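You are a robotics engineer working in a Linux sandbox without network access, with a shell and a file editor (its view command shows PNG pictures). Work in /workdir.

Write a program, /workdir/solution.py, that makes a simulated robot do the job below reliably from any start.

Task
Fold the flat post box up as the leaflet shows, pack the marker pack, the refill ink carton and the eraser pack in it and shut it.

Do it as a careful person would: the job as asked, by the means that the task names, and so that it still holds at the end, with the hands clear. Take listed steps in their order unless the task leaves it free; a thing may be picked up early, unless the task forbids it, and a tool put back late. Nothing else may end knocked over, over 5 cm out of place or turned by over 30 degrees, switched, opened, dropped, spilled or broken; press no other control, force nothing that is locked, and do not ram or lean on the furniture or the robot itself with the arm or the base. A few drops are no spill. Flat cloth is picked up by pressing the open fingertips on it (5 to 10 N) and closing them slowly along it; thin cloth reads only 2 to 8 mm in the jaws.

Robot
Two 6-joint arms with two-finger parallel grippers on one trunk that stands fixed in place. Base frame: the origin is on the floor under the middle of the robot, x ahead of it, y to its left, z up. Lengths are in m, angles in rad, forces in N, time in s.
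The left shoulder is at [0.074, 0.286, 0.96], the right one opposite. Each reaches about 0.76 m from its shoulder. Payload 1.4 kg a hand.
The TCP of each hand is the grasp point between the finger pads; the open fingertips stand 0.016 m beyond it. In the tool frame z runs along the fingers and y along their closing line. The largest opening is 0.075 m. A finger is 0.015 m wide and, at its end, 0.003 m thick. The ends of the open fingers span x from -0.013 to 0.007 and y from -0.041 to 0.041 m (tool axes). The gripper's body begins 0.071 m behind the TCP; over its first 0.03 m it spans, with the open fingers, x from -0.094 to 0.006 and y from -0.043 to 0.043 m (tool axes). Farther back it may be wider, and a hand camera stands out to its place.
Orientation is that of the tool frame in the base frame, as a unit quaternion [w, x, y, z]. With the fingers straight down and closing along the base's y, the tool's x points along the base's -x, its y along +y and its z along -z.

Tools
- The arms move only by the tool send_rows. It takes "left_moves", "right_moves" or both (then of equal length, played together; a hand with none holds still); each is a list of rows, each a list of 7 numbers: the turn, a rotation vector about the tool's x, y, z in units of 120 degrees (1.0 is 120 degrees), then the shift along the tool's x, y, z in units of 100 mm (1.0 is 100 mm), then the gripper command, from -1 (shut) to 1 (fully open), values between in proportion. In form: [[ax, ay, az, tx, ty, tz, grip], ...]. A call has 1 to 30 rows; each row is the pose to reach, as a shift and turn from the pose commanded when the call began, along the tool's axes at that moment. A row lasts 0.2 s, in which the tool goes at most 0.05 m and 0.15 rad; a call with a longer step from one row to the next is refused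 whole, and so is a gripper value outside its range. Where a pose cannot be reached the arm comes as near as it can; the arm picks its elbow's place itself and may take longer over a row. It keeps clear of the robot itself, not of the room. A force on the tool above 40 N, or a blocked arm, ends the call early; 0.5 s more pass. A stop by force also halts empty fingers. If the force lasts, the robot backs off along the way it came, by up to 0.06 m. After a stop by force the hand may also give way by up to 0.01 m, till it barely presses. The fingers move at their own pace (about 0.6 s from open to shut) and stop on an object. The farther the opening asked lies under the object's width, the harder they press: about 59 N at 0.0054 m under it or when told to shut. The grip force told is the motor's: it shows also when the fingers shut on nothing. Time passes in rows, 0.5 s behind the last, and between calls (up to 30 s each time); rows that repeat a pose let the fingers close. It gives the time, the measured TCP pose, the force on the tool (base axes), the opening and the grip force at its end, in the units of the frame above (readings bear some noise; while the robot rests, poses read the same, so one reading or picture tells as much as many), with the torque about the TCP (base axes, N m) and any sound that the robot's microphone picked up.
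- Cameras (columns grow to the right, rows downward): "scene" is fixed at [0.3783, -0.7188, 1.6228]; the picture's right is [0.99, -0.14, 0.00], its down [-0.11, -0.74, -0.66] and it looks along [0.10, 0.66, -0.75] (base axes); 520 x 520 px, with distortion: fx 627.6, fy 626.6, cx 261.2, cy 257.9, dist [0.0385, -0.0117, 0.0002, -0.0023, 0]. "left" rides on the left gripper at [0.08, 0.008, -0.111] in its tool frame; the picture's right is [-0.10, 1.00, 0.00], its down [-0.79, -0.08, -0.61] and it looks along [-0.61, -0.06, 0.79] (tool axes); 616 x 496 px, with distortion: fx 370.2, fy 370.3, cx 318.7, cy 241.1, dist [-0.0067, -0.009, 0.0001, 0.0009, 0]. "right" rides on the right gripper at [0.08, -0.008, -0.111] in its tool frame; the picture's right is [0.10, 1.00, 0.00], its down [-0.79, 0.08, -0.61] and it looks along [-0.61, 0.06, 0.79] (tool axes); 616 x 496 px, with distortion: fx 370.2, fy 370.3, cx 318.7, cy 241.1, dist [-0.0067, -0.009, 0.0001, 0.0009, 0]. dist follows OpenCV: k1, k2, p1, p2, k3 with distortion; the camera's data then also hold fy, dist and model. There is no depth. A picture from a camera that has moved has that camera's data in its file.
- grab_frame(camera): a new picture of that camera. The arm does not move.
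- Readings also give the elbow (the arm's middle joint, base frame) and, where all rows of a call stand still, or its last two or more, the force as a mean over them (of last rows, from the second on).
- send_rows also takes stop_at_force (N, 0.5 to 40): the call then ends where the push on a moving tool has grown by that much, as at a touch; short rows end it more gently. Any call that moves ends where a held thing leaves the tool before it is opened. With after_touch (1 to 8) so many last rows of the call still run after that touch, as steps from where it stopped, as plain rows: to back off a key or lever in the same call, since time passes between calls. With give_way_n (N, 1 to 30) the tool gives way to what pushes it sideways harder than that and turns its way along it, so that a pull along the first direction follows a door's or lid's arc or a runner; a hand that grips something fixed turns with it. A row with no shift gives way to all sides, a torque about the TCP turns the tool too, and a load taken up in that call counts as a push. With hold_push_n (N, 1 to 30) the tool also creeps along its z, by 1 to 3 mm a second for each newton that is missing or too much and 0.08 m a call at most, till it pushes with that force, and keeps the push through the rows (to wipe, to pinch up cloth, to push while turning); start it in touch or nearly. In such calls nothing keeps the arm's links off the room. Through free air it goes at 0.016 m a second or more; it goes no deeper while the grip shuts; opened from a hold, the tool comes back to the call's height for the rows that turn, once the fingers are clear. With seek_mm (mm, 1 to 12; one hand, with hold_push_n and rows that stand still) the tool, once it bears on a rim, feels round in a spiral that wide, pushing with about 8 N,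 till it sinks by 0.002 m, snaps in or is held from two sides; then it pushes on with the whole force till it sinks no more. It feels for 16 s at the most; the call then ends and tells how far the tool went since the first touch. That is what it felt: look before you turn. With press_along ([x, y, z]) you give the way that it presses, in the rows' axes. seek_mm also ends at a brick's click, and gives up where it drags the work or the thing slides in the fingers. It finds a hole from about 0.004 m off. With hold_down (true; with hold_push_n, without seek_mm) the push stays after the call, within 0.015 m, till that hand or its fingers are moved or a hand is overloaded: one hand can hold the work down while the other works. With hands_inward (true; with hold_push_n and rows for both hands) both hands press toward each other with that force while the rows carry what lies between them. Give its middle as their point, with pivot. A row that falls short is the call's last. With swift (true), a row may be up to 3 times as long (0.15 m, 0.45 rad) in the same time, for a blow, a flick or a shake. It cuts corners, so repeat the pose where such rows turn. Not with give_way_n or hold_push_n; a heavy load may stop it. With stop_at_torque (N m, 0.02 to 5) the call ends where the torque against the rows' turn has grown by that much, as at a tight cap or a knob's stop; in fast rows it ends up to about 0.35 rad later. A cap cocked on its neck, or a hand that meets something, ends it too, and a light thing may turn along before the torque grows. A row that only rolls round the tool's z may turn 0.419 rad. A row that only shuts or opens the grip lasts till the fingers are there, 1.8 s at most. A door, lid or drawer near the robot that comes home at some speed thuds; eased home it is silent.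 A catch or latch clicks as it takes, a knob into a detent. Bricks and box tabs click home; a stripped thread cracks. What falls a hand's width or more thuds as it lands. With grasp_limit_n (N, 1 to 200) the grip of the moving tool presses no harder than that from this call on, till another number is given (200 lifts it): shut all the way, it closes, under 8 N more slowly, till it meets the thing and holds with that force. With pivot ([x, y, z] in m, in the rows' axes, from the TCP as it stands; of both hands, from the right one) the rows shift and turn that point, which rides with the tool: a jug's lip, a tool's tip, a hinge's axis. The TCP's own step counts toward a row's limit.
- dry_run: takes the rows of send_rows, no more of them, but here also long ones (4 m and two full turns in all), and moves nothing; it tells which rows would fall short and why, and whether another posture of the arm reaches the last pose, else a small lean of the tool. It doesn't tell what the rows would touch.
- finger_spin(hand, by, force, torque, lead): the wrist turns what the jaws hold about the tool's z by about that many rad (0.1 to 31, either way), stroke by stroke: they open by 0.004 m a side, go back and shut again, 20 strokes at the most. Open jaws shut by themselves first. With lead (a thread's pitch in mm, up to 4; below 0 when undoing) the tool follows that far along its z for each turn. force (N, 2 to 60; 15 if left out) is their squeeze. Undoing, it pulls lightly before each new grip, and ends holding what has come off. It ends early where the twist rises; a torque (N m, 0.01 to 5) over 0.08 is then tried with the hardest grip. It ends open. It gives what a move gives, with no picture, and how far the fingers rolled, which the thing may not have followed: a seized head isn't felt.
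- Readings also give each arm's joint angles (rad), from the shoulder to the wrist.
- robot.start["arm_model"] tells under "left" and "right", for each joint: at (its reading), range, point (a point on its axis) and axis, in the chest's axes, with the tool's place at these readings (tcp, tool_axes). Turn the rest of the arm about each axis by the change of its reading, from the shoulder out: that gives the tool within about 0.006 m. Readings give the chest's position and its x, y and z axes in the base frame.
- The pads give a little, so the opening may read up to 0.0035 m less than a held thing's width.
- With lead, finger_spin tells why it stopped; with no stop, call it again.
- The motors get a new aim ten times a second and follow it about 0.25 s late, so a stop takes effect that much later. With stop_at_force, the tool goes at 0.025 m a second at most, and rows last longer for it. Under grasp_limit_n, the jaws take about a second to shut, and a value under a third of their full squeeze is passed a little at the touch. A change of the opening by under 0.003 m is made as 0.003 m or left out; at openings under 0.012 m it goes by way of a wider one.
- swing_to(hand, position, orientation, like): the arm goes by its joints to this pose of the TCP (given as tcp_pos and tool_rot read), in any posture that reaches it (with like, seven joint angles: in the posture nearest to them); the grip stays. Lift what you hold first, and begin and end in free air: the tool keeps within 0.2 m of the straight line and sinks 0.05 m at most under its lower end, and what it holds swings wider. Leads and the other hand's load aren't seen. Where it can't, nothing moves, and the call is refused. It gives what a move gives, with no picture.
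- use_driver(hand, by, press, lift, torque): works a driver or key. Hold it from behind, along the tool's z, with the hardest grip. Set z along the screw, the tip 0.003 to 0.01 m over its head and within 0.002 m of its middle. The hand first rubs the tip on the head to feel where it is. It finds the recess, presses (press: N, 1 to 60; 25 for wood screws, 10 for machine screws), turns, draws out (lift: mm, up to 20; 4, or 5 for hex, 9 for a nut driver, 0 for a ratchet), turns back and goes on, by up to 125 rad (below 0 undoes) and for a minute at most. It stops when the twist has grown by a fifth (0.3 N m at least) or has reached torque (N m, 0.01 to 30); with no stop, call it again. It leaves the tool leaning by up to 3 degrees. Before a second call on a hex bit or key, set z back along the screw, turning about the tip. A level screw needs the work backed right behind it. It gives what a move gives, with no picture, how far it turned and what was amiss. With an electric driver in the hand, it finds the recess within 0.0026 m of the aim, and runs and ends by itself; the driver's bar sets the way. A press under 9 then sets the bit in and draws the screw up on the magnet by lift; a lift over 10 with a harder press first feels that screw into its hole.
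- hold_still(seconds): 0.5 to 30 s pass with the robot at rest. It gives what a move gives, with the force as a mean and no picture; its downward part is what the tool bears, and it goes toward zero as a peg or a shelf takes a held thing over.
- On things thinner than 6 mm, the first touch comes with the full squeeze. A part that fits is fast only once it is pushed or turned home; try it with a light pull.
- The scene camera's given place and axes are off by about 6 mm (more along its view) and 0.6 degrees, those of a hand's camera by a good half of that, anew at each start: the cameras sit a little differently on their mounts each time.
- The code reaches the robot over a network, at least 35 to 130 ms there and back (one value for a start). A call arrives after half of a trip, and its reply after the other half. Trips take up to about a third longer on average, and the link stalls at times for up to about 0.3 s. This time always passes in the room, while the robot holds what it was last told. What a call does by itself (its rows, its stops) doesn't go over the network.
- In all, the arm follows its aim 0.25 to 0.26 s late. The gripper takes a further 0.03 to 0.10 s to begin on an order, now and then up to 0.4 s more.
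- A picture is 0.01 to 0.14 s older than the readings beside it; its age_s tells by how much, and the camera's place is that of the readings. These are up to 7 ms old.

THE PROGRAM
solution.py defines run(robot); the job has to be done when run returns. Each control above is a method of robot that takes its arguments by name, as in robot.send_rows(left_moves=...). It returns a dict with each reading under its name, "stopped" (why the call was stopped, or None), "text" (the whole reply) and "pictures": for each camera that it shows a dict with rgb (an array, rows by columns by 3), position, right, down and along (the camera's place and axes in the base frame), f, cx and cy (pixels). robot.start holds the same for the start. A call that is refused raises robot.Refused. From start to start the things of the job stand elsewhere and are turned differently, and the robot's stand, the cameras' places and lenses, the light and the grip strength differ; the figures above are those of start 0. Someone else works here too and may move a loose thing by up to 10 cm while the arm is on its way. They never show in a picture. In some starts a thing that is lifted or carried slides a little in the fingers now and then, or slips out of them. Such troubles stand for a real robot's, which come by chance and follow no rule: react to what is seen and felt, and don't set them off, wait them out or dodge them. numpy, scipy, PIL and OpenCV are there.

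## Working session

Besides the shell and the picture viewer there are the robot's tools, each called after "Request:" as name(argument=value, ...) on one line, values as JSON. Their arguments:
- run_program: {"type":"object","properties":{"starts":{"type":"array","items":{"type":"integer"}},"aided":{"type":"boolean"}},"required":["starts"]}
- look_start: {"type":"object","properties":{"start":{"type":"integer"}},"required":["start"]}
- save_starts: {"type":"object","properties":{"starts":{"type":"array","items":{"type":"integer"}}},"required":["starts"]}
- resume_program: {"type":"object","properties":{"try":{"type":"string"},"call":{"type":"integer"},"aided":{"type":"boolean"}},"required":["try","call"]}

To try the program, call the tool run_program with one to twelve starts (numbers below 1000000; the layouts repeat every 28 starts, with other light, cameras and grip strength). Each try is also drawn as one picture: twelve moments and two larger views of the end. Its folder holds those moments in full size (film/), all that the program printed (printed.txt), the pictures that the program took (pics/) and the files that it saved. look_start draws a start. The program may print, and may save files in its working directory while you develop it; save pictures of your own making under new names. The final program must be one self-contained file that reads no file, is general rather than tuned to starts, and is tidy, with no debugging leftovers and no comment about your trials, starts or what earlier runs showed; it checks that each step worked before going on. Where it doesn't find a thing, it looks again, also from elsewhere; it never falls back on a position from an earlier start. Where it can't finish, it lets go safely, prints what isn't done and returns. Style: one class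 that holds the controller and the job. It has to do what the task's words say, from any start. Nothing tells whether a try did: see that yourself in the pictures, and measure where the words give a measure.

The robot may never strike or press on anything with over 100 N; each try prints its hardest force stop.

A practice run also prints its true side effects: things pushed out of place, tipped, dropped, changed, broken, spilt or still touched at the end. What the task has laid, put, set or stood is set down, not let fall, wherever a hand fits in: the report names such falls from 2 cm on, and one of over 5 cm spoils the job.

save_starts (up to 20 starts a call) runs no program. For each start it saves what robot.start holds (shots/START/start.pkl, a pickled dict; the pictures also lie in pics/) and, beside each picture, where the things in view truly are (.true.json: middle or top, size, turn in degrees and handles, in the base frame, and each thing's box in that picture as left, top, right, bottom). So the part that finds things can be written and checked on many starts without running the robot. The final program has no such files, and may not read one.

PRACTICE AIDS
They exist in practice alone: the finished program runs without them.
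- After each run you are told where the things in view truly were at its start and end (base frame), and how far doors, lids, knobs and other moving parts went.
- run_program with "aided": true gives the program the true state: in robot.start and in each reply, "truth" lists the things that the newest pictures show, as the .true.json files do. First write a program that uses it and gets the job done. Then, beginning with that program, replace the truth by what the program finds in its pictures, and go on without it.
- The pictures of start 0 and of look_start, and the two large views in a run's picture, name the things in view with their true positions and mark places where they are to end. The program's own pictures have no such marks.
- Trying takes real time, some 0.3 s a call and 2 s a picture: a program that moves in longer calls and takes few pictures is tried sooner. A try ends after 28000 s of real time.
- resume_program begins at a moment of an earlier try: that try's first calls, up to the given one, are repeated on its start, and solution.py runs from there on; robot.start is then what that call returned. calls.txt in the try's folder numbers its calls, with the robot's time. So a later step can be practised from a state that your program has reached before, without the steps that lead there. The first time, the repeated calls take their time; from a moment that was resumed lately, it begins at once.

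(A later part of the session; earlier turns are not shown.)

```bash
cd /workdir && cat src/a_paths.py
```

```text
# ---------------------------------------------------------------- strokes of the hands
# Each function gives named lists of waypoints in the box frame for tool axes R.

# One way to do a step; holds are the ways in which the other hand may keep the blank still meanwhile,
# and sequels those in which it may finish the step while the first hand stays where its strokes end.
Way = namedtuple("Way", "name hand strokes keys cost holds sequels")
Hold = namedtuple("Hold", "point R force opening shut", defaults=(0, 0))
HOVER = 55.0
LAST = {"front": "inner", "back": "flap"}  # the panels that end these two chains
PRISE = 9.0  # the push that lifts a flat edge
COUNTER = 0.3  # share of a push that the holding hand leans against
PACE = {"rock": 5, "prise": 5, "enter": 4, "hold": 9, "bend": 8, "roll": 8, "stand": 8, "press": 4, "release": 16}  # mm a row
AJAR = 85, 55, 57  # back wall, lid and flap when the tucking begins
GRIP_HEIGHT, GRIP_FORCE = 6.0, 14.0  # of the fingertips on the goods
SLOTS = dict(zip(GOODS, (((14, 0), (25, 0)), ((-21, 35), (-23, 35)), ((-22, -47), (-23, -40)))))  # on the way down, at rest
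PRESSING = [stance(heading, pitch, lean) for heading in range(0, 360, 30)
            for pitch, lean in ((0, 0), (30, 0), (0, 30), (0, -30), (25, 30), (25, -30), (48, 0))]


def press_holds(points, force):
    return [Hold((*point[:2], CARD), R, force, 0) for point in points for R in PRESSING]


def grip_holds(points, force, heading=0):
    return [Hold(point, stance(heading + flip, pitch), force, 36)
            for point in points for flip in (0, 180) for pitch in (-25, 0, 20, 40)]


FRONT_GRIPS = grip_holds([(-58, v, 28) for v in (-55, 0, 55)], 8, 90)
SIDE_GRIPS = grip_holds([(u, 92 * s, 25) for u in (-15, 15) for s in SIDE.values()], 18)
RIM_PRESSES = [Hold((-55.5, v, 53), rot(V, -42) @ stance(heading, pitch), 15, 8, 8)  # clear of the closing lid
               for v in (-40, 0, 40) for heading in (90, -90) for pitch in (0, 15, 30)]
BASE_PRESSES = [hold for hold in press_holds([(20, v) for v in (-30, 0, 30)], 21)  # clear of the upright lid
                if ((BODY_BALLS[:, :3] - TIP * UP) @ hold.R[0] + BODY_BALLS[:, 3]).max() < 50]


def key_poses(strokes):
    """A few of the poses that the strokes pass through, with the forces and the openings there."""
    path = sum(strokes.values(), [])
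    keys = [shifted(path[0], UP * HOVER)]
    for T, effort in path:
        if all(np.abs(T - key)[:3].max(0) @ [40, 40, 40, 1] + 3 * np.abs(effort - other)[1:4].max() > 22 for key, other in keys):
            keys.append((T, effort))
    poses, efforts = map(np.array, zip(*keys))
    return poses, efforts[:, 1:4], efforts[:, 0]


def hinge_line(name, along):
    """A point on the hinge of a flat panel, the hinge's axis, the way out and how far the edge is."""
    _, point, axis, _ = PANELS[name]
    out, outline = np.cross(UP, axis), PANELS[LAST.get(name, name)][3]
    return point + along * np.abs(axis), axis, out, dot(outline - point[:2], out[:2]).max()


def holding(point, R, force, opening, shut):
    """Takes a standing wall between the fingers, or sets their tips on the card, and presses down."""
    def at(height, opening, force=0):
        return aim(R, point + height * UP, opening, -UP * force, lead=lowest(R))

    return {"hold": [at(3, opening), at(3, shut)] + [at(0, shut)] * (3 if opening > shut else 1) + [at(0, shut, force)],
            "release": [at(0, shut), at(2, opening), at(4, opening), at(6, opening), shifted(at(6, opening), -60 * R[:, 2])]}


def swinging(which, end, R):
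    """Sweeps an ear between the fingers, pinches it and turns it round its corner, nearly up to its side."""
    away, inward = (-U if end == "front" else U), -SIDE[which] * V

    def turned(angle, opening, height=31, far=46, aside=0):
        Q = rot(np.cross(away, inward), angle)
        return aim(Q @ R, 58.3 * away - 91.5 * inward + Q @ (away * far - inward * aside) + height * UP, opening, lead=lowest(R))

    return {"grip": [turned(26, OPEN, far=11, aside=6), turned(26, 44, far=32), turned(26, 16), turned(26, 0), turned(26, 0)],
            "swing": [turned(angle, 0) for angle in np.linspace(26, 163, 12)] + [turned(163, 0)],
            "release": [turned(angle, 0) for angle in np.linspace(163, 90, 5)]
            + [turned(90, 24), turned(90, 24), turned(90, 24, 75)]}


def folded(name, **angles):
    """Pose of a panel when the hinges have these angles."""
    return panel_poses([angles.get(hinge, 0) for hinge in HINGES])[NAMES.index(name)]


def with_finger(R, side, point, opening, force=(0, 0, 0)):
    """A waypoint with the tip of the finger that lies toward that side at the point."""
    across = R[:, 1] * np.sign(R[:, 1] @ side)
    return aim(R, point - across * opening / 2, opening, force, np.asarray(point), lowest(R))


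def prising(name, along, R):
    """A finger's heel slides along the table against the edge of a flat panel. As the finger rocks
    onto its toe it takes the edge up; then it swivels under it and rises till the crease gives."""
    hinge, axis, out, length = hinge_line(name, along)

    def at(inside, height, push, down, pitch=0, swivel=8, lean=11):
        Q = rot(UP, swivel * np.sign(np.cross(R[:, 0], out)[2])) @ rot(axis, -lean) @ R @ rot(V, -pitch)
        heel = hinge * [1, 1, 0] + out * (length - inside) + UP * (height + max(0, (HEEL - TOE) * Q[2, 0]))
        return aim(Q, heel - 22 * Q[:, 1] * np.sign(Q[:, 1] @ out), 44, -push * out - down * UP, heel, HEEL)

    rises = [at(3 + 0.7 * height ** 2 / length, height, np.interp(height, (20, 35, 100), (18, 13, 6)),
                np.interp(height, (0, 15), (8, -150 / length)), 26, -10, 24) for height in length * np.array([0, 0.15, 0.4, 0.7])]
    return {"push": [at(-7, 5, 0, 0), at(-7, 0, 0, 3), at(0, 0, 9, 4), at(0, 0, 18, 9)],
            "rock": [at(0, 0, 18, 9), at(0, 0, 18, 9, 26)], "prise": rises}


def bending(name, along, R, now):
    """A finger's pad lifts the edge of a side, gets behind it and bends it so far over that it
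    springs back to upright."""
    hinge, axis, out, length = hinge_line(name, along)

    def at(angle, force=(0, 0, 0), drop=0.0, outside=0.0):
        point = hinge + rot(axis, angle) @ (out * length - UP * CARD / 2) - drop * rot(axis, max(angle, 80)) @ out
        return with_finger(rot(axis, -np.interp(angle, (20, 90), (22, 0))) @ R, out, point + out * outside,
                           np.interp(angle, (30, 90), (44, 34)), force)

    def behind(angle, force=5.0):
        way = rot(axis, angle) @ (UP - out * np.interp(angle, (30, 90), (1.2, 0.15)))
        return at(angle, way * force, np.interp(angle, (95, 130), (15, 12)))

    return {"enter": [at(now, drop=-5, outside=14), at(now, drop=15, outside=14), at(now, drop=15)],
            "bend": [behind(angle) for angle in (32, 50, 70, 90, 110, 128, 145, 158) if angle > now + 4],
            "release": [behind(133, 2.5), behind(108, 1), at(78, drop=10, outside=4), shifted(at(78, outside=4), 40 * UP)]}


def rolling(along, R, front, now):
    """The back of one finger pushes the upper half of the front wall over and down; the other
    finger backs the wall, and the jaws squeeze both halves together."""
    def behind(front, over, opening, force=0, shift=(0, 0, 0)):
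        point = apply(chained("inner", front, 0.6 * over, 0.4 * over), (-144, along, 0))
        return with_finger(R, U, point + shift, opening, rot(V, front + 0.8 * over) @ UP * force)

    def backing(u, z, opening, force):
        return with_finger(rot(V, -33) @ R, -U, (u, along, z), opening, force * U)

    if now > 80:
        enter = [backing(-112, 26, OPEN, 0), backing(-85, 30, OPEN, 2), backing(-63, 37, OPEN, 7), backing(-63, 37, 36, 7)]
    else:
        enter = [behind(front, now, 60, shift=(-30, 0, 0)), behind(front, now, 60, shift=(-8, 0, 0)),
                 behind(70, now + 8, 60, 3, (-4, 0, 0))]
        enter += [behind(90, over, 66, 7) for over in (20, 45, 70, 95) if over > now + 15]
    return {"bend": enter, "roll": [behind(90, 118, 36 if now > 80 else 56, 9), behind(90, 135, 30, 9)],
            "squeeze": [aim(R, np.array([u, along, 16]), opening, -force * UP, lead=lowest(R))
                        for u, opening, force in ((-50, 28, 7), (-54, 18, 5), (-58, 0, 2), (-58, 0, 2), (-58, 0, 2))]}


def pinched(name, along, R, first, second, angle, force=(0, 0, 0), opening=0):
    """A waypoint with the last panel of a chain between the fingers."""
    hinge, _, out, _ = hinge_line(name, along)
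    T = chained(name, first, second, angle)
    tilt = Rotation.align_vectors([T[:3, 2]], [-out])[0].as_matrix()
    return aim(tilt @ R, apply(T, hinge + 24 * out), opening, force, lead=lowest(R))


def pinching(name, along, R, first, second, now):
    """Brings one finger under the last panel of a chain, and pinches it."""
    hinge, _, out, length = hinge_line(name, along)
    slope = now + (first + second) * ("wing" not in name)
    angle = now - slope + np.interp(slope, (0, 70, 125), (42, 70, 125))
    shut = [pinched(name, along, R, first, second, angle, opening=opening) for opening in (14, 0, 0)]

    def under(far):
        u, v, z = apply(chained(name, first, second, now), hinge + far * out - 13 * UP)
        return with_finger(shut[0][0][:3, :3], out, (u, v, max(z, 0)), 44, -3 * UP * (z < 0))

    return [under(length + 20), under(length - 6)] + shut


def withdrawing(rest):
    return [rest] + [shifted(rest, -far * rest[0][:3, 2], 36) for far in (0, 4, 60)]


def erecting(along, R, *now):
    """Pulls the front wall upright by its inner half."""
    def held(front, over, force=0):
        return pinched("inner", along, R, front, over / 2, over / 2, rot(V, front) @ (UP - 0.6 * U) * force)

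    return {"grip": pinching("inner", along, R, *now), "bend": [held(25, 30, 5), held(60, 15, 5), held(88, 6, 6)],
            "release": withdrawing(held(50, 25))}


def lifting(along, R, *now):
    """Pulls the lid up taut by its flap, which bends the crease of the back wall, then turns the flap in."""
    def held(back, lid, flap, pull=0, press=0):
        return pinched("flap", along, R, back, lid, flap, rot(-V, back + lid) @ U * pull - press * UP)

    return {"grip": pinching("flap", along, R, *now),
            "raise": [held(18, 30, 0, 2), held(22, 50, 0, 5), held(58, 17, 0, 8), held(58, 17, 0, 8)],
            "turn": [held(40, 20, 0), held(10, 12, 60, press=3), held(0, 0, 112, press=5), held(0, 0, 112, press=5)],
            "release": withdrawing(held(5, 7, 60))}


def pulling(name, along, R, back, lid, now):
    """Pinches a wing of the raised lid and turns it up while it lays the lid down. Then
    one fingertip stands on the lid, and the other closes on the panel and presses it nearly flat."""
    hinge, axis, out, _ = hinge_line(name, along)

    def standing(angle, force, height=0, lever=32):
        span, rise = 58 - lever * np.cos(np.radians(183 - angle)), 32 * np.sin(np.radians(183 - angle)) - 2.2
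        return with_finger(rot(axis, np.degrees(np.arctan2(rise, span))) @ R, -out, hinge - 58 * out + UP * (CARD / 2 + height),
                           np.hypot(span, rise), -force * UP - 3.5 * out * (height < 10))

    return {"grip": pinching(name, along, R, back, lid, now),
            "pull": [pinched(name, along, R, back * share, lid * share, max(angle, now), -force * UP)
                     for share, angle, force in ((0.7, 65, 3), (0.35, 85, 5), (0, 112, 5))],
            "bend": [standing(75, 1, 7)],
            "stand": [standing(75, 5), standing(75, 20)],
            "press": [standing(angle, 20) for angle in (100, 120, 135, 150, 170)] + [standing(178, 20, lever=40)] * 3,
            "release": [standing(140, 14), standing(80, 4), standing(80, 0, 65)]}


def shutting(along, R, back, lid):
    """The shut fingers lift the lid by its front corner, then push low on it, so that the back wall
    stands up before the lid comes down. Later they stand behind the back wall as a fence."""
    def at(back, lid, far, force=0.0, drag=0.3, shift=(0, 0, 0)):
        Q = rot(V, np.interp(back + lid, (110, 145), (35, 24))) @ R
        u, v, z = apply(folded("lid", back=back, lid=lid), (109.6 + far, along, 0)) + shift
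        return aim(Q, np.array([u, v, max(z, 2)]), 0, rot(-V, back + lid) @ (UP + U * drag) * force, lead=lowest(Q))

    if back + lid < 65:
        strokes = {"enter": [at(back, lid, 113, shift=(40, 0, 10)), at(back, lid, 113, shift=(26, 0, -16)),
                             at(back, lid, 113, 1, -0.5, (-4, 0, -16))],
                   "raise": [at(max(back, 35), max(lid, 25), 85, 2), at(65, max(lid, 22), 38, 3)]}
    else:
        strokes = {"enter": [at(back, lid, 30, shift=(45, 0, 20)), at(back, lid, 22, shift=(14, 0, 0))],
                   "raise": [at(80, lid, 22, 4)]}
    return {**strokes, "bend": [at(90, max(lid, 28), 36, 6), at(90, max(lid, 45), 38, 7)],
            "slide": [at(90, max(lid, 45), 50, 4), at(87, max(lid, 50), 62, 3, -0.3)],
            "fence": [aim(rot(V, 12) @ R, np.array([u, along, z]), 0, force, lead=lowest(R))
                      for u, z, force in ((45, 105, 0 * UP), (88, 68, 0 * UP), (73, 3, 0 * UP), (73, 0, -20 * UP - 4 * U))]}


def tucking(along, R):
    """The shut fingertips stick to the flap's face. They turn it in till it lies against their back,
    and take it down behind the front wall. Then they press the lid home."""
    def at(point, inward=0.0, down=0.0, shift=(0, 0)):
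        return aim(R, np.add(point, (shift[0] - 2.5, along, shift[1])), 0, (inward, 0, -down), lead=lowest(R))

    return {"touch": [at(flap_spot(*AJAR), shift=(-4, 16)), at(flap_spot(*AJAR), 0.5, 1.5, (1, -4))],
            "catch": [at(flap_spot(85, 61, 76), 1, 3)],
            "bend": [at(flap_spot(90, lid, flap), inward, down, (9, 0)) for lid, flap, inward, down in
                     ((58, 92, 6, 5), (60, 112, 11, 7), (68, 112, 12, 6), (77, 104, 11, 6))],
            "release": [at((-50, 0, 54), 0, 2), at((-62, 0, 58)), at((-66, 0, 100)), at((-28, 0, 105))],
            "press": [at((-28, 0, 75), 0, 2), at((-28, 0, 50), 0, 6), at((-28, 0, 50), 0, 9)]}


def pressing(along, R):
    """The fingertips lie across the top of the doubled front wall and press on it, harder and harder."""
    def at(height, force=0):
        return aim(R, np.array([-56.5, along, 52 + height]), 5, force * (0.15 * U - UP), lead=lowest(R))

    return {"land": [at(12), at(0, 4)], "press": [at(0, force) for force in (12, 16, 21)]}


def chained(name, first, second, angle):
    """Pose of a panel that hangs on two others, for the angles of the three hinges."""
    parent = PANELS[name][0]
    return folded(name, **{PANELS[parent][0]: first, parent: second, name: angle})


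def way_of(name, hand, strokes, cost=0.0, holds=(), sequels=()):
    return Way(name, hand, strokes, key_poses(strokes), cost, holds, sequels)


def picking(name, R):
    """Takes one of the goods across its width, in its own frame."""
    def at(z, opening):
        return aim(R, (GRIP_HEIGHT + z + abs(R[2, 1]) * wide / 2.5) * UP, opening)

    wide, nod = GOODS[name][1] + 22, min(-np.degrees(R[2, 0]), 28)
    return {"view": [aim(R @ rot(V, nod), unit(R[:, 0] * U) * (25 + 2.4 * nod) + 80 * UP, OPEN)],
            "reach": [at(42, OPEN), at(26, wide), at(0, wide)], "grip": [at(0, 0)] * 3, "lift": [at(95, 0)]}


def placing(name, R):
    """Lowers one of the goods clear of the walls, shifts it to its place and sets it down."""
    def at(place, z, opening=0, force=0):
        return aim(R, np.array([*place, CARD + GRIP_HEIGHT + z]), opening, -force * UP)

    (entry, rest), loose = SLOTS[name], GOODS[name][1] + 7
    return {"lower": [at(entry, 55), at(entry, 5), at(rest, 2), at(rest, 0, 0, 2)],
            "release": [at(rest, 0, loose)] * 3 + [at(rest, 22, loose), at(entry, 60, loose), at((0, 0), 95, OPEN)]}


def firmness(hand, points):
    """A stretched arm presses less firmly; this counts like room."""
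    return np.interp(np.linalg.norm(points[..., :2] - (60, 300 * SIDE[hand]), axis=-1), (590, 625, 640, 740), (50, 16, 8, 0))


def flap_spot(back, lid, flap):
    """The place on the flap's outside by which it is tucked in."""
    return apply(chained("flap", back, lid, flap), (248, 0, 0))
```

```bash
cd /workdir && cat src/b_control.py src/c_zplan.py
```

```text
# Parts of the estimated state. Each arm has six joint offsets, a shift of its base (2), a shift
# of its tool (3) and the sag of its wrist; the scene camera has a shift and a turn.
PLACE, FOLDS = slice(0, 3), slice(3, 17)
ERRORS = {"scene": slice(17, 23), "left": slice(23, 35), "right": slice(35, 47)}
# Places to which the box may be moved, as steps in x, y and heading from where it lies.
STEP, MOST_STEPS = np.array([25, 25, 12]), np.array([12, 16, 16])
ARMS_APART = np.array([-3, 8])  # least gap between the arms as they are and as they are commanded
# How far a detour takes the first joint, the middle ones and the last toward their parked angles.
DETOURS = [(0, 0, 0), (0, 1, 0), (0.4, 0, 0), (0.3, 0.5, 0), (0.5, 0.5, 1), (1, 0, 0)]
MATCH = 0.4  # the box counts as seen if this share of its edges is found
ARM_DOUBT = [0.7, 1, 1, 3, 3, 3, 7, 5, 1.5, 1.5, 1.5, 1]


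class BoxPacker:
    """The controller and the job."""

    def __init__(self, robot):
        self.robot, self.reading = robot, robot.start
        self.state = np.zeros(47)
        self.state[[ERRORS[hand].stop - 1 for hand in SIDE]] = 1.8
        self.doubt = np.diag(np.r_[[8, 8, 2], [0.3] * 14, [7] * 3, [0.7] * 3, ARM_DOUBT * 2] ** 2)
        self.sent, self.joints, self.effort, self.lag, self.extra, self.settled = ({} for _ in range(6))
        for hand in SIDE:
            self.effort[hand] = np.r_[OPEN, np.zeros(6)]
            self.rebase(hand)
            self.settled[hand] = 4
        self.mount = {h: inv(self.sent[h]) @ told_pose(robot.start["pictures"][h]) for h in SIDE}
        self.mount_error = {hand: np.zeros(3) for hand in SIDE}
        self.mount_shifts = {hand: [] for hand in SIDE}
        self.ground = np.full((*MAP_SIZE, 3), 500.0)
        self.tray, self.goods, self.packed, self.picture, self.guesses = None, {}, set(), None, ()
        self.helper, self.hold, self.load, self.clicks = None, None, (), 0

    # ------------------------------------------------------------ what is known

    @property
    def box(self):
        return on_table(*self.state[PLACE])

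    def angle(self, hinge):
        return self.state[FOLDS][HINGES.index(hinge)]

    def panel(self, name):
        return panel_poses(self.state[FOLDS])[NAMES.index(name)]

    def forget(self, index, value, spread):
        self.doubt[index], self.doubt[:, index] = 0, 0
        self.state[index], self.doubt[index, index] = value, spread ** 2

    def expect(self, hinge, angle=None, spread=15.0):
        """Notes what an action should have done to a hinge."""
        self.forget(FOLDS.start + HINGES.index(hinge), self.angle(hinge) if angle is None else angle,
                    spread)

    def expect_folds(self, spread, **angles):
        """An angle may come with a spread of its own."""
        for hinge, angle in angles.items():
            self.expect(hinge, *np.r_[angle, spread][:2])

    def expect_place(self, spread=8.0, place=None):
        """Notes that the box may have moved."""
        for i, value in enumerate(self.state[PLACE].copy() if place is None else place):
            self.forget(i, value, spread if i < 2 else spread / 2.5)

    def read_joints(self, hand):
        return np.delete(self.reading[hand + "_joint angles"], 2)

    def opening(self, hand):
        return self.reading[hand + "_gripper_width"] * 1000

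    def joint_error(self, hand, q, errors):
        T, J = forward(hand, q)
        weight = np.r_[-UP, np.cross(T[:3, :3] @ [-30, 0, -110], -UP)] @ J / 400
        return np.radians(errors[:6] + errors[11] * weight * [0, 0, 0, 1, 1, 0])

    def true_pose(self, hand, q, errors=None):
        """Where the tool really is when the motors read q."""
        errors = self.state[ERRORS[hand]] if errors is None else errors
        T = forward(hand, q + self.joint_error(hand, q, errors))[0]
        return pose(p=(*errors[6:8], 0)) @ T @ pose(p=errors[8:11])

    def motor_angles(self, hand, T):
        errors = self.state[ERRORS[hand]]
        q = solve(hand, pose(p=(*-errors[6:8], 0)) @ T @ pose(p=-errors[8:11]))[0]
        return q - self.joint_error(hand, q, errors)

    def tool(self, hand):
        """Measured pose of the tool in the box frame."""
        return inv(self.box) @ self.true_pose(hand, self.read_joints(hand))

    # ------------------------------------------------------------ moving

    def rebase(self, hand):
        """The robot has taken the pose at which it stopped for its command."""
        self.joints[hand], self.lag[hand], self.extra[hand] = self.read_joints(hand), np.zeros(6), np.zeros(6)
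        self.sent[hand], self.settled[hand] = forward(hand, self.joints[hand])[0], 0
        self.effort[hand] = np.r_[self.effort[hand][0], np.zeros(6)]

    def settle(self, hand):
        """Learns from where a free arm has come to rest what its command and its friction are."""
        q, lead = self.read_joints(hand), self.lag[hand] * DEAD_BAND - DROOP
        self.settled[hand] = 1 if np.abs(q - self.joints[hand]).max() > 0.05 else self.settled[hand] + 1
        self.sent[hand] = blend(self.sent[hand], forward(hand, q + lead)[0], 1 / min(self.settled[hand], 4))
        self.lag[hand] = np.clip((solve(hand, self.sent[hand])[0] + DROOP - q) / DEAD_BAND, -1, 1)
        self.joints[hand], self.extra[hand] = q, np.zeros(6)

    def send(self, steps):
        """One call of rows, from lists of (commanded pose, joint angles, effort)."""
        rows = {}
        for hand, todo in steps.items():
            changes = [(inv(self.sent[hand]) @ T, effort[0]) for T, _, effort in todo]
            rows[hand + "_moves"] = [np.r_[turn_of(T) / 120, T[:3, 3] / 100, np.clip(2 * opening / OPEN - 1, -1, 1)].tolist()
                                     for T, opening in changes]
        try:
            self.reading = self.robot.send_rows(**rows)
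        except self.robot.Refused as refusal:
            self.log("REFUSED", str(refusal)[:150])
            for hand in steps:
                self.joints[hand] = self.read_joints(hand)
            return False
        self.clicks += str(self.reading.get("heard")).count("click")
        short = re.search(r"out of reach\D*(\d+)", self.reading["text"])
        for hand, todo in steps.items():
            if self.reading["stopped"] and not short:
                self.rebase(hand)
            elif not short or int(short[1]) > 1:
                self.sent[hand], self.joints[hand], self.effort[hand] = todo[int(short[1]) - 2 if short else -1]
        return not (short or self.reading["stopped"])

    def limit_grip(self, hand, force=200):
        row = [0] * 6 + [min(2 * self.effort[hand][0] / OPEN - 1, 1)]
        self.reading = self.robot.send_rows(**{hand + "_moves": [row]}, grasp_limit_n=force)

    def play(self, tracks):
        """Sends lists of (joint angles, effort), leading the soft joints by what friction and the
        wanted force take. Returns whether the robot got through them."""
        steps, origins = {hand: [] for hand in tracks}, []
        for i in range(min(map(len, tracks.values()))):
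            goals, parts = {}, 1
            for hand, track in tracks.items():
                q, effort = track[i]
                self.lag[hand] = np.clip(self.lag[hand] + (q - self.joints[hand]) / 0.004, -1, 1)
                lead = self.lag[hand] * DEAD_BAND - DROOP + effort[1:] @ forward(hand, q)[1] / STIFFNESS
                lead += self.extra[hand] * min(np.linalg.norm(effort[1:4]) / 3.5, 1)
                self.joints[hand], self.effort[hand] = q, effort
                before = steps[hand][-1][0] if steps[hand] else self.sent[hand]
                goals[hand] = before, forward(hand, np.clip(q + lead, LOWEST, HIGHEST))[0]
                change = inv(before) @ goals[hand][1]
                parts = max(parts, np.linalg.norm(change[:3, 3]) / 48, np.linalg.norm(turn_of(change)) / 8.3)
            origins += [i] * int(np.ceil(parts))
            for hand, (before, goal) in goals.items():
                steps[hand] += [(blend(before, goal, f), self.joints[hand], self.effort[hand])
                                for f in np.linspace(0, 1, int(np.ceil(parts)) + 1)[1:]]
        for i in range(0, len(origins), 30):
            if not self.send({hand: todo[i:i + 30] for hand, todo in steps.items()}):
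                # A panel that gives way between the fingers ends the call too; that is no reason to stop.
                row = re.search(r"row (\d+).*left the tool", self.reading["text"])
                return bool(row) and self.play({hand: track[origins[i + int(row[1]) - 1]:] for hand, track in tracks.items()})
        return True

    def move(self, paths, step=12.0, frame=None):
        """Takes hands through waypoints in straight lines; the frame is the box's unless given."""
        frame = self.box if frame is None else frame
        now = {hand: (self.true_pose(hand, self.joints[hand]), self.effort[hand]) for hand in paths}
        tracks = {hand: [] for hand in paths}
        for i in range(max(map(len, paths.values()))):
            goals, parts = {}, 1
            for hand, path in paths.items():
                T, effort = path[min(i, len(path) - 1)]
                goals[hand] = frame @ T, np.r_[effort[0], (effort[1:].reshape(2, 3) @ frame[:3, :3].T).ravel()]
                change, more = inv(now[hand][0]) @ goals[hand][0], goals[hand][1] - now[hand][1]
                parts = max(parts, np.linalg.norm(change[:3, 3]) / step, np.linalg.norm(more[1:4]) * 3 / step,
                            np.linalg.norm(turn_of(change)) / min(6, step / 2), abs(more[0]) / 20)
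            for hand, (T, effort) in goals.items():
                start, before = now[hand]
                tracks[hand] += [(self.motor_angles(hand, blend(start, T, f)), before + (effort - before) * f)
                                 for f in np.linspace(0, 1, int(np.ceil(parts)) + 1)[1:]]
            now = goals
        return self.play(tracks)

    def insist(self, hand, times=1, most=75.0):
        """Leads an arm that pushes and is held back by as much more as it lacks, up to a limit."""
        q = self.joints[hand]
        J = forward(hand, q)[1][:3]
        for _ in range(times):
            lack = q - self.read_joints(hand)
            if np.linalg.norm(J @ lack) < 3:
                break
            extra = self.extra[hand] + lack
            self.extra[hand] = extra * min(1, most / np.linalg.norm(J @ extra))
            if not self.play({hand: [(q, self.effort[hand])]}):
                return False
        return True

    def room(self, points):
        """Distances from the table's front edge, from anything on the table, and from tall things."""
        cell = np.clip((points[..., :2] - MAP_CORNER) / CELL + 0.5, 0, np.array(MAP_SIZE) - 1).astype(int)
        return np.moveaxis(self.ground[cell[..., 0], cell[..., 1]], -1, 0)

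    def clearance(self, balls):
        """Distance from the table and what stands about."""
        radius, height = balls[..., 3], balls[..., 2] - TABLE
        _, low, tall = self.room(balls)
        table = height + np.where(np.arange(radius.shape[-1]) < 2 * len(FINGER_BALLS), 100, 10)
        return (np.min([table, tall + height / 5, np.hypot(low, np.maximum(height - 25, 0))], 0) - radius).min(-1)

    def box_balls(self, box):
        rows = EDGES[::4]
        poses = box @ panel_poses(self.state[FOLDS])[rows[:, 0].astype(int)]
        return np.einsum("nij,nj->ni", poses, np.c_[rows[:, 1:3], np.ones((len(rows), 2))])

    def raised(self, hand, T, height):
        """The pose at that height, pointing outward as far as the wrist needs it."""
        axis = np.cross(unit(np.r_[T[:2, 3] - [60, 300 * SIDE[hand]], 0]), UP)
        poses = np.array([pose(rot(axis, tilt) @ T[:3, :3], (*T[:2, 3], height)) for tilt in range(0, 70, 10)])
        return poses[np.argmax(np.minimum(solve(hand, poses)[1], min(0.15, solve(hand, T)[1])))]

    def route(self, hand, goal, opening):
        """Poses that lead to the goal, and by how much they come nearer to things than they should."""
        start, other = self.true_pose(hand, self.joints[hand]), OTHER[hand]
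        shift = np.r_[self.state[ERRORS[hand]][6:8], 0, 0]
        other_arm = np.vstack([arm_balls(other, self.true_pose(other, self.joints[other]), self.effort[other][0])[1],
                               arm_balls(other, self.sent[other], self.effort[other][0])[1] + shift + (0, 0, 0, 8)])
        box, best = self.box_balls(self.box), (None, np.inf)
        for detour, height in product(DETOURS, (0, 90, 140, 200, 270)):
            ends = [start, goal]
            if height:
                ends = [self.raised(hand, T, max(T[2, 3], TABLE + height)) for T in ends]
            stops = [solve(hand, T)[0] for T in ends]
            if any(detour):
                stops[1:1] = [q + (PARKED - q) * np.repeat(detour, (1, 4, 1)) for q in stops]
            poses = [blend(start, ends[0], f) for f in np.linspace(0, 1, int(ends[0][2, 3] - start[2, 3] + 69) // 35)]
            for a, b in zip(stops, stops[1:]):
                poses += [forward(hand, q)[0] for q in np.linspace(a, b, int(np.abs(b - a).max() / 0.1) + 2)[1:]]
            poses += [blend(ends[1], goal, f) for f in np.linspace(0, 1, int(ends[1][2, 3] - goal[2, 3]) // 35 + 2)[1:]]
            margin, balls = arm_balls(hand, np.array(poses), opening)
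            room = np.array([self.clearance(balls), off_body(balls - shift), gap(balls, other_arm) - 10, gap(balls, box),
                             margin * 300 + 15])
            lack = (np.minimum(room[:, [0, -1]].min(1), 15)[:, None] - room).max()
            if lack < best[1]:
                best = poses, lack
            if lack < 1:
                break
        return best

    def travel(self, hand, waypoint, frame=None):
        """Goes to a waypoint through free air. Returns whether the hand got there."""
        goal, opening = (self.box if frame is None else frame) @ waypoint[0], waypoint[1][0]
        before = self.effort[hand][0]
        poses, lack = self.route(hand, goal, max(opening, before))
        if lack > 5 and not self.hold and frame is not None and self.route(OTHER[hand], forward(OTHER[hand], PARKED)[0], OPEN)[1] < 5:
            self.park(OTHER[hand])
            poses, lack = self.route(hand, goal, max(opening, before))
        if lack > 15:
            self.log("NO WAY", hand, round(lack))
            return False
        poses[-1:] = [blend(poses[-2], goal, f) for f in (0.55, 0.85, 1)]
        arrived = self.play({hand: [(self.motor_angles(hand, T), np.r_[opening if i else before, np.zeros(6)])
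                                    for i, T in enumerate(poses[1:])]})
        self.settle(hand)
        return arrived

    def park(self, hand):
        if np.abs(self.joints[hand] - PARKED).max() > 0.15:
            self.travel(hand, (forward(hand, PARKED)[0], [OPEN]), np.eye(4))

    def set_jaws(self, hand, *openings):
        self.play({hand: [(self.joints[hand], np.r_[opening, self.effort[hand][1:]]) for opening in np.repeat(openings, 2)]})

    # ------------------------------------------------------------ choosing how and where

    def ease(self, hand, poses, forces, opening):
        """Room to the joints' limits and to things for tool poses, and the balls of the arm as it
        is and as it is commanded."""
        errors = self.state[ERRORS[hand]]
        poses, offsets = pose(p=(*-errors[6:8], 0)) @ poses, np.radians(errors[:6])
        margin, balls = arm_balls(hand, poses, opening, offsets)
        led_margin, led_balls = arm_balls(hand, led(hand, poses, forces, offsets), opening) if np.any(forces) else (margin, balls)
        room = np.minimum(300 * np.minimum(margin, led_margin) - 10, np.minimum(off_body(balls), off_body(led_balls)))
        balls = balls + (*errors[6:8], 0, 0)
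        return np.minimum(room, self.clearance(balls)), np.array([balls, led_balls])

    def leeway(self, way, boxes):
        """How much room an arm has for its strokes, for each pose of the box."""
        room = 720 - np.linalg.norm((boxes @ way.keys[0][0, :, 3])[:, :2] - (60, 300 * SIDE[way.hand]), axis=1)
        if way.holds:
            points = np.einsum("nij,kj->nki", boxes, [(*point, 1) for point in {hold.point for hold in way.holds}])
            room = np.minimum(room, np.minimum(firmness(OTHER[way.hand], points), self.room(points)[0] - 10).max(1))
        for T, force, opening in zip(*way.keys):
            open_ = room > 0
            room[open_] = np.minimum(room[open_], self.ease(way.hand, boxes[open_] @ T, boxes[open_, :3, :3] @ force, opening)[0])
        return room

    def best_way(self, ways, place, spare=8):
        """The cheapest of the ways that can be done at that place, and a hold for the other hand.
        A hand that holds the blank already keeps its hold."""
        box, rated = on_table(*place), []
        for way in ways:
            if not self.hold or (way.hand != self.helper and self.hold.point in [hold.point for hold in way.holds]):
                ease, balls, push = self.rate(way, box)
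                if ease > spare:
                    rated.append((way.cost - min(ease, 50) / 50, len(rated), way, balls.reshape(2, -1, 4), COUNTER * push))
        standing = self.box_balls(box)
        standing = standing[standing[:, 2] > TABLE + 10]
        for _, _, way, balls, push in sorted(rated):
            if not way.holds:
                return way, None
            holds = [self.hold] if self.hold else way.holds
            poses = box @ np.array([[pose(hold.R, hold.point + z * UP - TIP * hold.R[:, 2]) for z in (0, 70)] for hold in holds])
            ease, helper = self.ease(OTHER[way.hand], poses, np.array([(-UP * hold.force - push, 0 * UP) for hold in holds]), 0)
            leeway = np.min([ease.min(1), self.room(poses[:, 0, :3, 3])[0] - 10, firmness(OTHER[way.hand], poses[:, 0, :3, 3]),
                             gap(helper[0, :, 0], standing) + [0.3 * spare + 2 * hold.point[2] for hold in holds]], 0)
            fit = leeway > spare
            apart = (gap(helper[:, fit, 0], balls[:, None]).T - ARMS_APART).min(1)
            leeway[fit] = np.minimum(leeway[fit], apart)
            i = np.argmax(np.minimum(leeway, 45) - 40 * poses[:, 0, 2, 2] * (leeway > spare))
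            if leeway[i] > spare and (not way.sequels or self.sequel(way, box)[1] > spare):
                return way, holds[i]
        return None, None

    def footing(self, boxes):
        """How far the box stays from the things on the table, and its base from the table's edge."""
        points = self.box_balls(np.eye(4))[::2]
        edge, low, _ = self.room(np.einsum("nij,kj->nki", boxes, points))
        return np.minimum(low.min(1), edge[:, (np.abs(points[:, :2]) < [64, 94]).all(1)].min(1) + 10)

    def approach(self, hand, strokes, height=HOVER, blind=False):
        """Hovers over the start of the strokes and looks. Returns whether the hand got there and
        the box is where it was."""
        hover, place = shifted(next(iter(strokes.values()))[0], UP * height), self.state[PLACE].copy()
        if not (self.travel(hand, hover) and (self.look(hand) or blind)) or np.abs(self.state[PLACE] - place).max() > 30:
            return False
        arrived = self.move({hand: [hover]}, step=6)
        self.settle(hand)
        return arrived

    def carry(self, way, places):
        """Slides the box through these places."""
        hand, strokes = way.hand, way.strokes
        self.park(OTHER[hand])
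        if not self.approach(hand, strokes):
            return self.refind()
        T, effort = strokes["hold"][-1]
        T = pose(p=3 * UP * (effort[3] == 0)) @ T
        self.move({hand: strokes["hold"] + [(T, effort)] + [(inv(self.box) @ on_table(*place) @ T, effort) for place in places[1:]]}, 18)
        self.expect_place(6 - effort[3], places[-1])
        self.move({hand: strokes["release"]}, 18)
        if not self.look(hand):
            self.refind()

    def prepare(self, ways, later=()):
        """Moves the box if it must, sets the helping hand on it and hovers with the working one."""
        sure, spare = False, 8
        for _ in range(9):
            way, hold = self.best_way(ways, self.state[PLACE], spare)
            if self.hold and not way:
                self.hands_off()
                continue
            if not way:
                spare = self.relocate(ways, later) / 2
                continue
            self.log("way", way.name, way.hand, next(iter(way.strokes.values()))[0][0][:3, 2], *([np.array(hold.point[:2]), hold.R[:, 2]] if hold and not self.hold else []))
            if not self.hold:
                self.park(way.hand if hold else OTHER[way.hand])
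            if hold and not self.hold and self.approach(OTHER[way.hand], holding(*hold), 65, sure):
                self.helper, self.hold = OTHER[way.hand], hold
                self.move({self.helper: holding(*hold)["hold"]}, PACE["hold"])
                self.expect_place()
            if hold is self.hold and self.approach(way.hand, way.strokes, blind=sure):
                return way
            self.refind()
            sure, spare = True, spare + 8 * sure
        raise RuntimeError("could not bring the box within reach")

    def work(self, hand, path, step=12.0):
        """Moves one hand while the other, if it holds the blank, leans against its push."""
        paths = {hand: path}
        if self.hold:
            T = inv(self.box) @ self.true_pose(self.helper, self.joints[self.helper])
            paths[self.helper] = [(T, aim(T[:3, :3], UP, self.hold.shut, -UP * self.hold.force - push[1:4] * [COUNTER, COUNTER, 0])[1])
                                  for _, push in path]
        return self.move(paths, step)

    def let_go(self):
        """Takes the helping hand off the blank."""
        if self.hold:
            path = holding(*self.hold)["release"]
            self.move({self.helper: path}, 14, self.true_pose(self.helper, self.joints[self.helper]) @ inv(path[0][0]))
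            self.helper = self.hold = None
            self.expect_place()

    def perform(self, hand, strokes):
        """Runs the strokes from the hover and leaves the hand in free air. Returns whether all went well."""
        through, gain = self.move({hand: [shifted(next(iter(strokes.values()))[0], 6 * UP)]}), 1.0
        for key, path in strokes.items():
            if key in ("push", "rock", "prise"):
                path = [self.bearing_down(hand, waypoint, gain) for waypoint in path]
            through = through and (self.bend(hand, path) if key == "bend" else self.work(hand, path, PACE.get(key, 12)))
            # The jaws' motor bears half of a push on one finger, and tells it without the friction of the arm.
            felt = 2 * self.reading[hand + "_grip_force"]
            through = through and {"grip": self.opening(hand) > 0.8, "push": felt > 1.2, "rock": felt > 1.2}.get(key, True)
            self.tell(key, hand, cam=hand)
            if not through:
                self.retreat(hand)
                break
            if key == "push":
                gain = np.clip(PRISE / felt, 0.8, 1.25)
        self.settle(hand)
        return through

    def fingertips(self, hand):
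        return apply(self.tool(hand), TIP * UP)

    def retreat(self, hand, rise=60):
        """Stops pushing, lets go and rises from wherever the hand is."""
        here = self.tool(hand), self.effort[hand]
        self.work(hand, [shifted(here, UP * height, max(self.opening(hand), 30)) for height in (1, 2, 4, rise)])

    def relocate(self, ways, later, away=False):
        """Moves the box to a place where one of the ways can be done, and the later ones too if
        possible, or else to a place from which it gets there with another grip. Returns the room there."""
        steps = np.indices(2 * MOST_STEPS + 1).reshape(3, -1).T - MOST_STEPS
        places = self.state[PLACE] + steps * STEP
        boxes, (handles, turning) = on_table(*places.T), self.handles()
        footing = np.where(turning | (steps[:, 2] == 0), self.footing(boxes), -np.inf)
        free = footing > min(footing[len(steps) // 2] - 3, 12)
        grips = np.zeros((len(steps), len(handles)), "i1")
        for i, handle in enumerate(handles):
            grips[free, i] = np.clip(self.leeway(handle, boxes[free]), 0, 50)

        def room_from(start):
            """The room that each handle has on the straight way to each place."""
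            cells = np.rint(np.linspace(start + 0 * steps, steps, 12)).astype(int) + MOST_STEPS
            return grips[np.ravel_multi_index(cells.T, 2 * MOST_STEPS + 1)].min(1)

        steps, places, boxes, footing = (values[footing > 15] for values in (steps, places, boxes, footing))
        room = room_from(0)
        direct = room.max(1)
        leeways = [np.array([self.leeway(way, boxes) for way in options]) for options in [ways, *later]]
        for spare in (16, 8, 3):
            cost = np.linalg.norm(steps, axis=1) / 16 - np.minimum(footing, 40) / 40 + (direct < 12)
            cost += 3 * away * (np.abs(steps).max(1) < 3)
            for i, (options, leeway) in enumerate(zip([ways, *later], leeways)):
                costs = np.array([[way.cost] for way in options]) + 2 - np.minimum(leeway, 50) / 25
                cost += np.where(leeway > spare, costs, 2.5 if i else np.inf).min(0) * 0.7 ** i
            for n in range(min(150, np.isfinite(cost).sum())):
                best = cost.argmin()
                via = np.minimum(direct, room_from(steps[best]).max(1))
                stop = best if direct[best] >= 12 else np.minimum(via, footing).argmax()
                if via[stop] >= 12 and self.best_way(ways, places[best], spare)[0]:
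                    handle = handles[np.argmax(np.where(room[stop] >= 12, room[stop] / 25 - [h.cost for h in handles], -9))]
                    self.log("carry to", places[stop].round(), handle.hand, spare, n, places[best].round() if stop != best else "")
                    if steps[stop].any():
                        self.carry(handle, np.linspace(self.state[PLACE], places[stop], 12))
                    return spare
                cost += 0.5 * (np.abs(steps - steps[best]).max(1) < 3)
                cost[best] = np.inf
        raise RuntimeError("found no place where the arms reach the " + ways[0].name)

    def rate(self, way, box):
        """The room that a way has, the balls of the arm along it, and its hardest level push."""
        keys, forces, opening = way.keys
        forces = forces @ box[:3, :3].T
        ease, balls = self.ease(way.hand, box @ keys, forces, opening)
        return ease.min(), balls, forces[np.hypot(*forces.T[:2]).argmax()] * [1, 1, 0]

    def sequel(self, way, box):
        """The best of a way's sequels, and the room that it has."""
        T, effort = sum(way.strokes.values(), [])[-1]
        first = self.ease(way.hand, box @ T, box[:3, :3] @ effort[1:4], effort[0])[1]
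        rooms = []
        for sequel in way.sequels:
            ease, balls, _ = self.rate(sequel, box)
            rooms.append(min(ease, 40, *gap(balls, first[:, None]).min(1) - ARMS_APART))
        best = np.argmax([room - sequel.cost * (room > 20) for room, sequel in zip(rooms, way.sequels)])
        return way.sequels[best], rooms[best]

    def handles(self):
        """The ways to take hold of the box to slide it, and whether they can turn it too."""
        holds = grip_holds([(0, 91.5 * s, 25) for which, s in SIDE.items() if self.angle(which + " side") > 70], 0)
        holds += grip_holds([(-58, 0, 28)], 0, 90) * (self.clicks >= 2)
        presses = press_holds([(30, 0)], 8)[::7]
        return [way_of("base", hand, holding(*hold), 3 * hold.R[2, 2]) for hand in SIDE for hold in holds or presses], bool(holds)

    def hands_off(self):
        """The hands leave in the reverse order of their coming, so that neither is in the other's way."""
        if self.hold:
            self.park(OTHER[self.helper])
            self.let_go()

    def bend(self, hand, path, most=75.0):
        """Follows a path against a stiff crease. Returns whether there was no stop."""
        return all(self.work(hand, [point], 8) and self.insist(hand, 4 if point is path[-1] else 2 * point[1][1:].any(), most)
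                   for point in path)

    def bearing_down(self, hand, waypoint, gain):
        """An arm that pushes away from its shoulder tends to rise, and so has to press down more."""
        T, effort = waypoint
        out = unit((T[:3, 3] - apply(inv(self.box), (60, 300 * SIDE[hand], 0)))[:2])
        return T, np.r_[effort[0], gain * (effort[1:4] - 0.45 * max(effort[1:3] @ out, 0) * UP), gain * effort[4:]]
```

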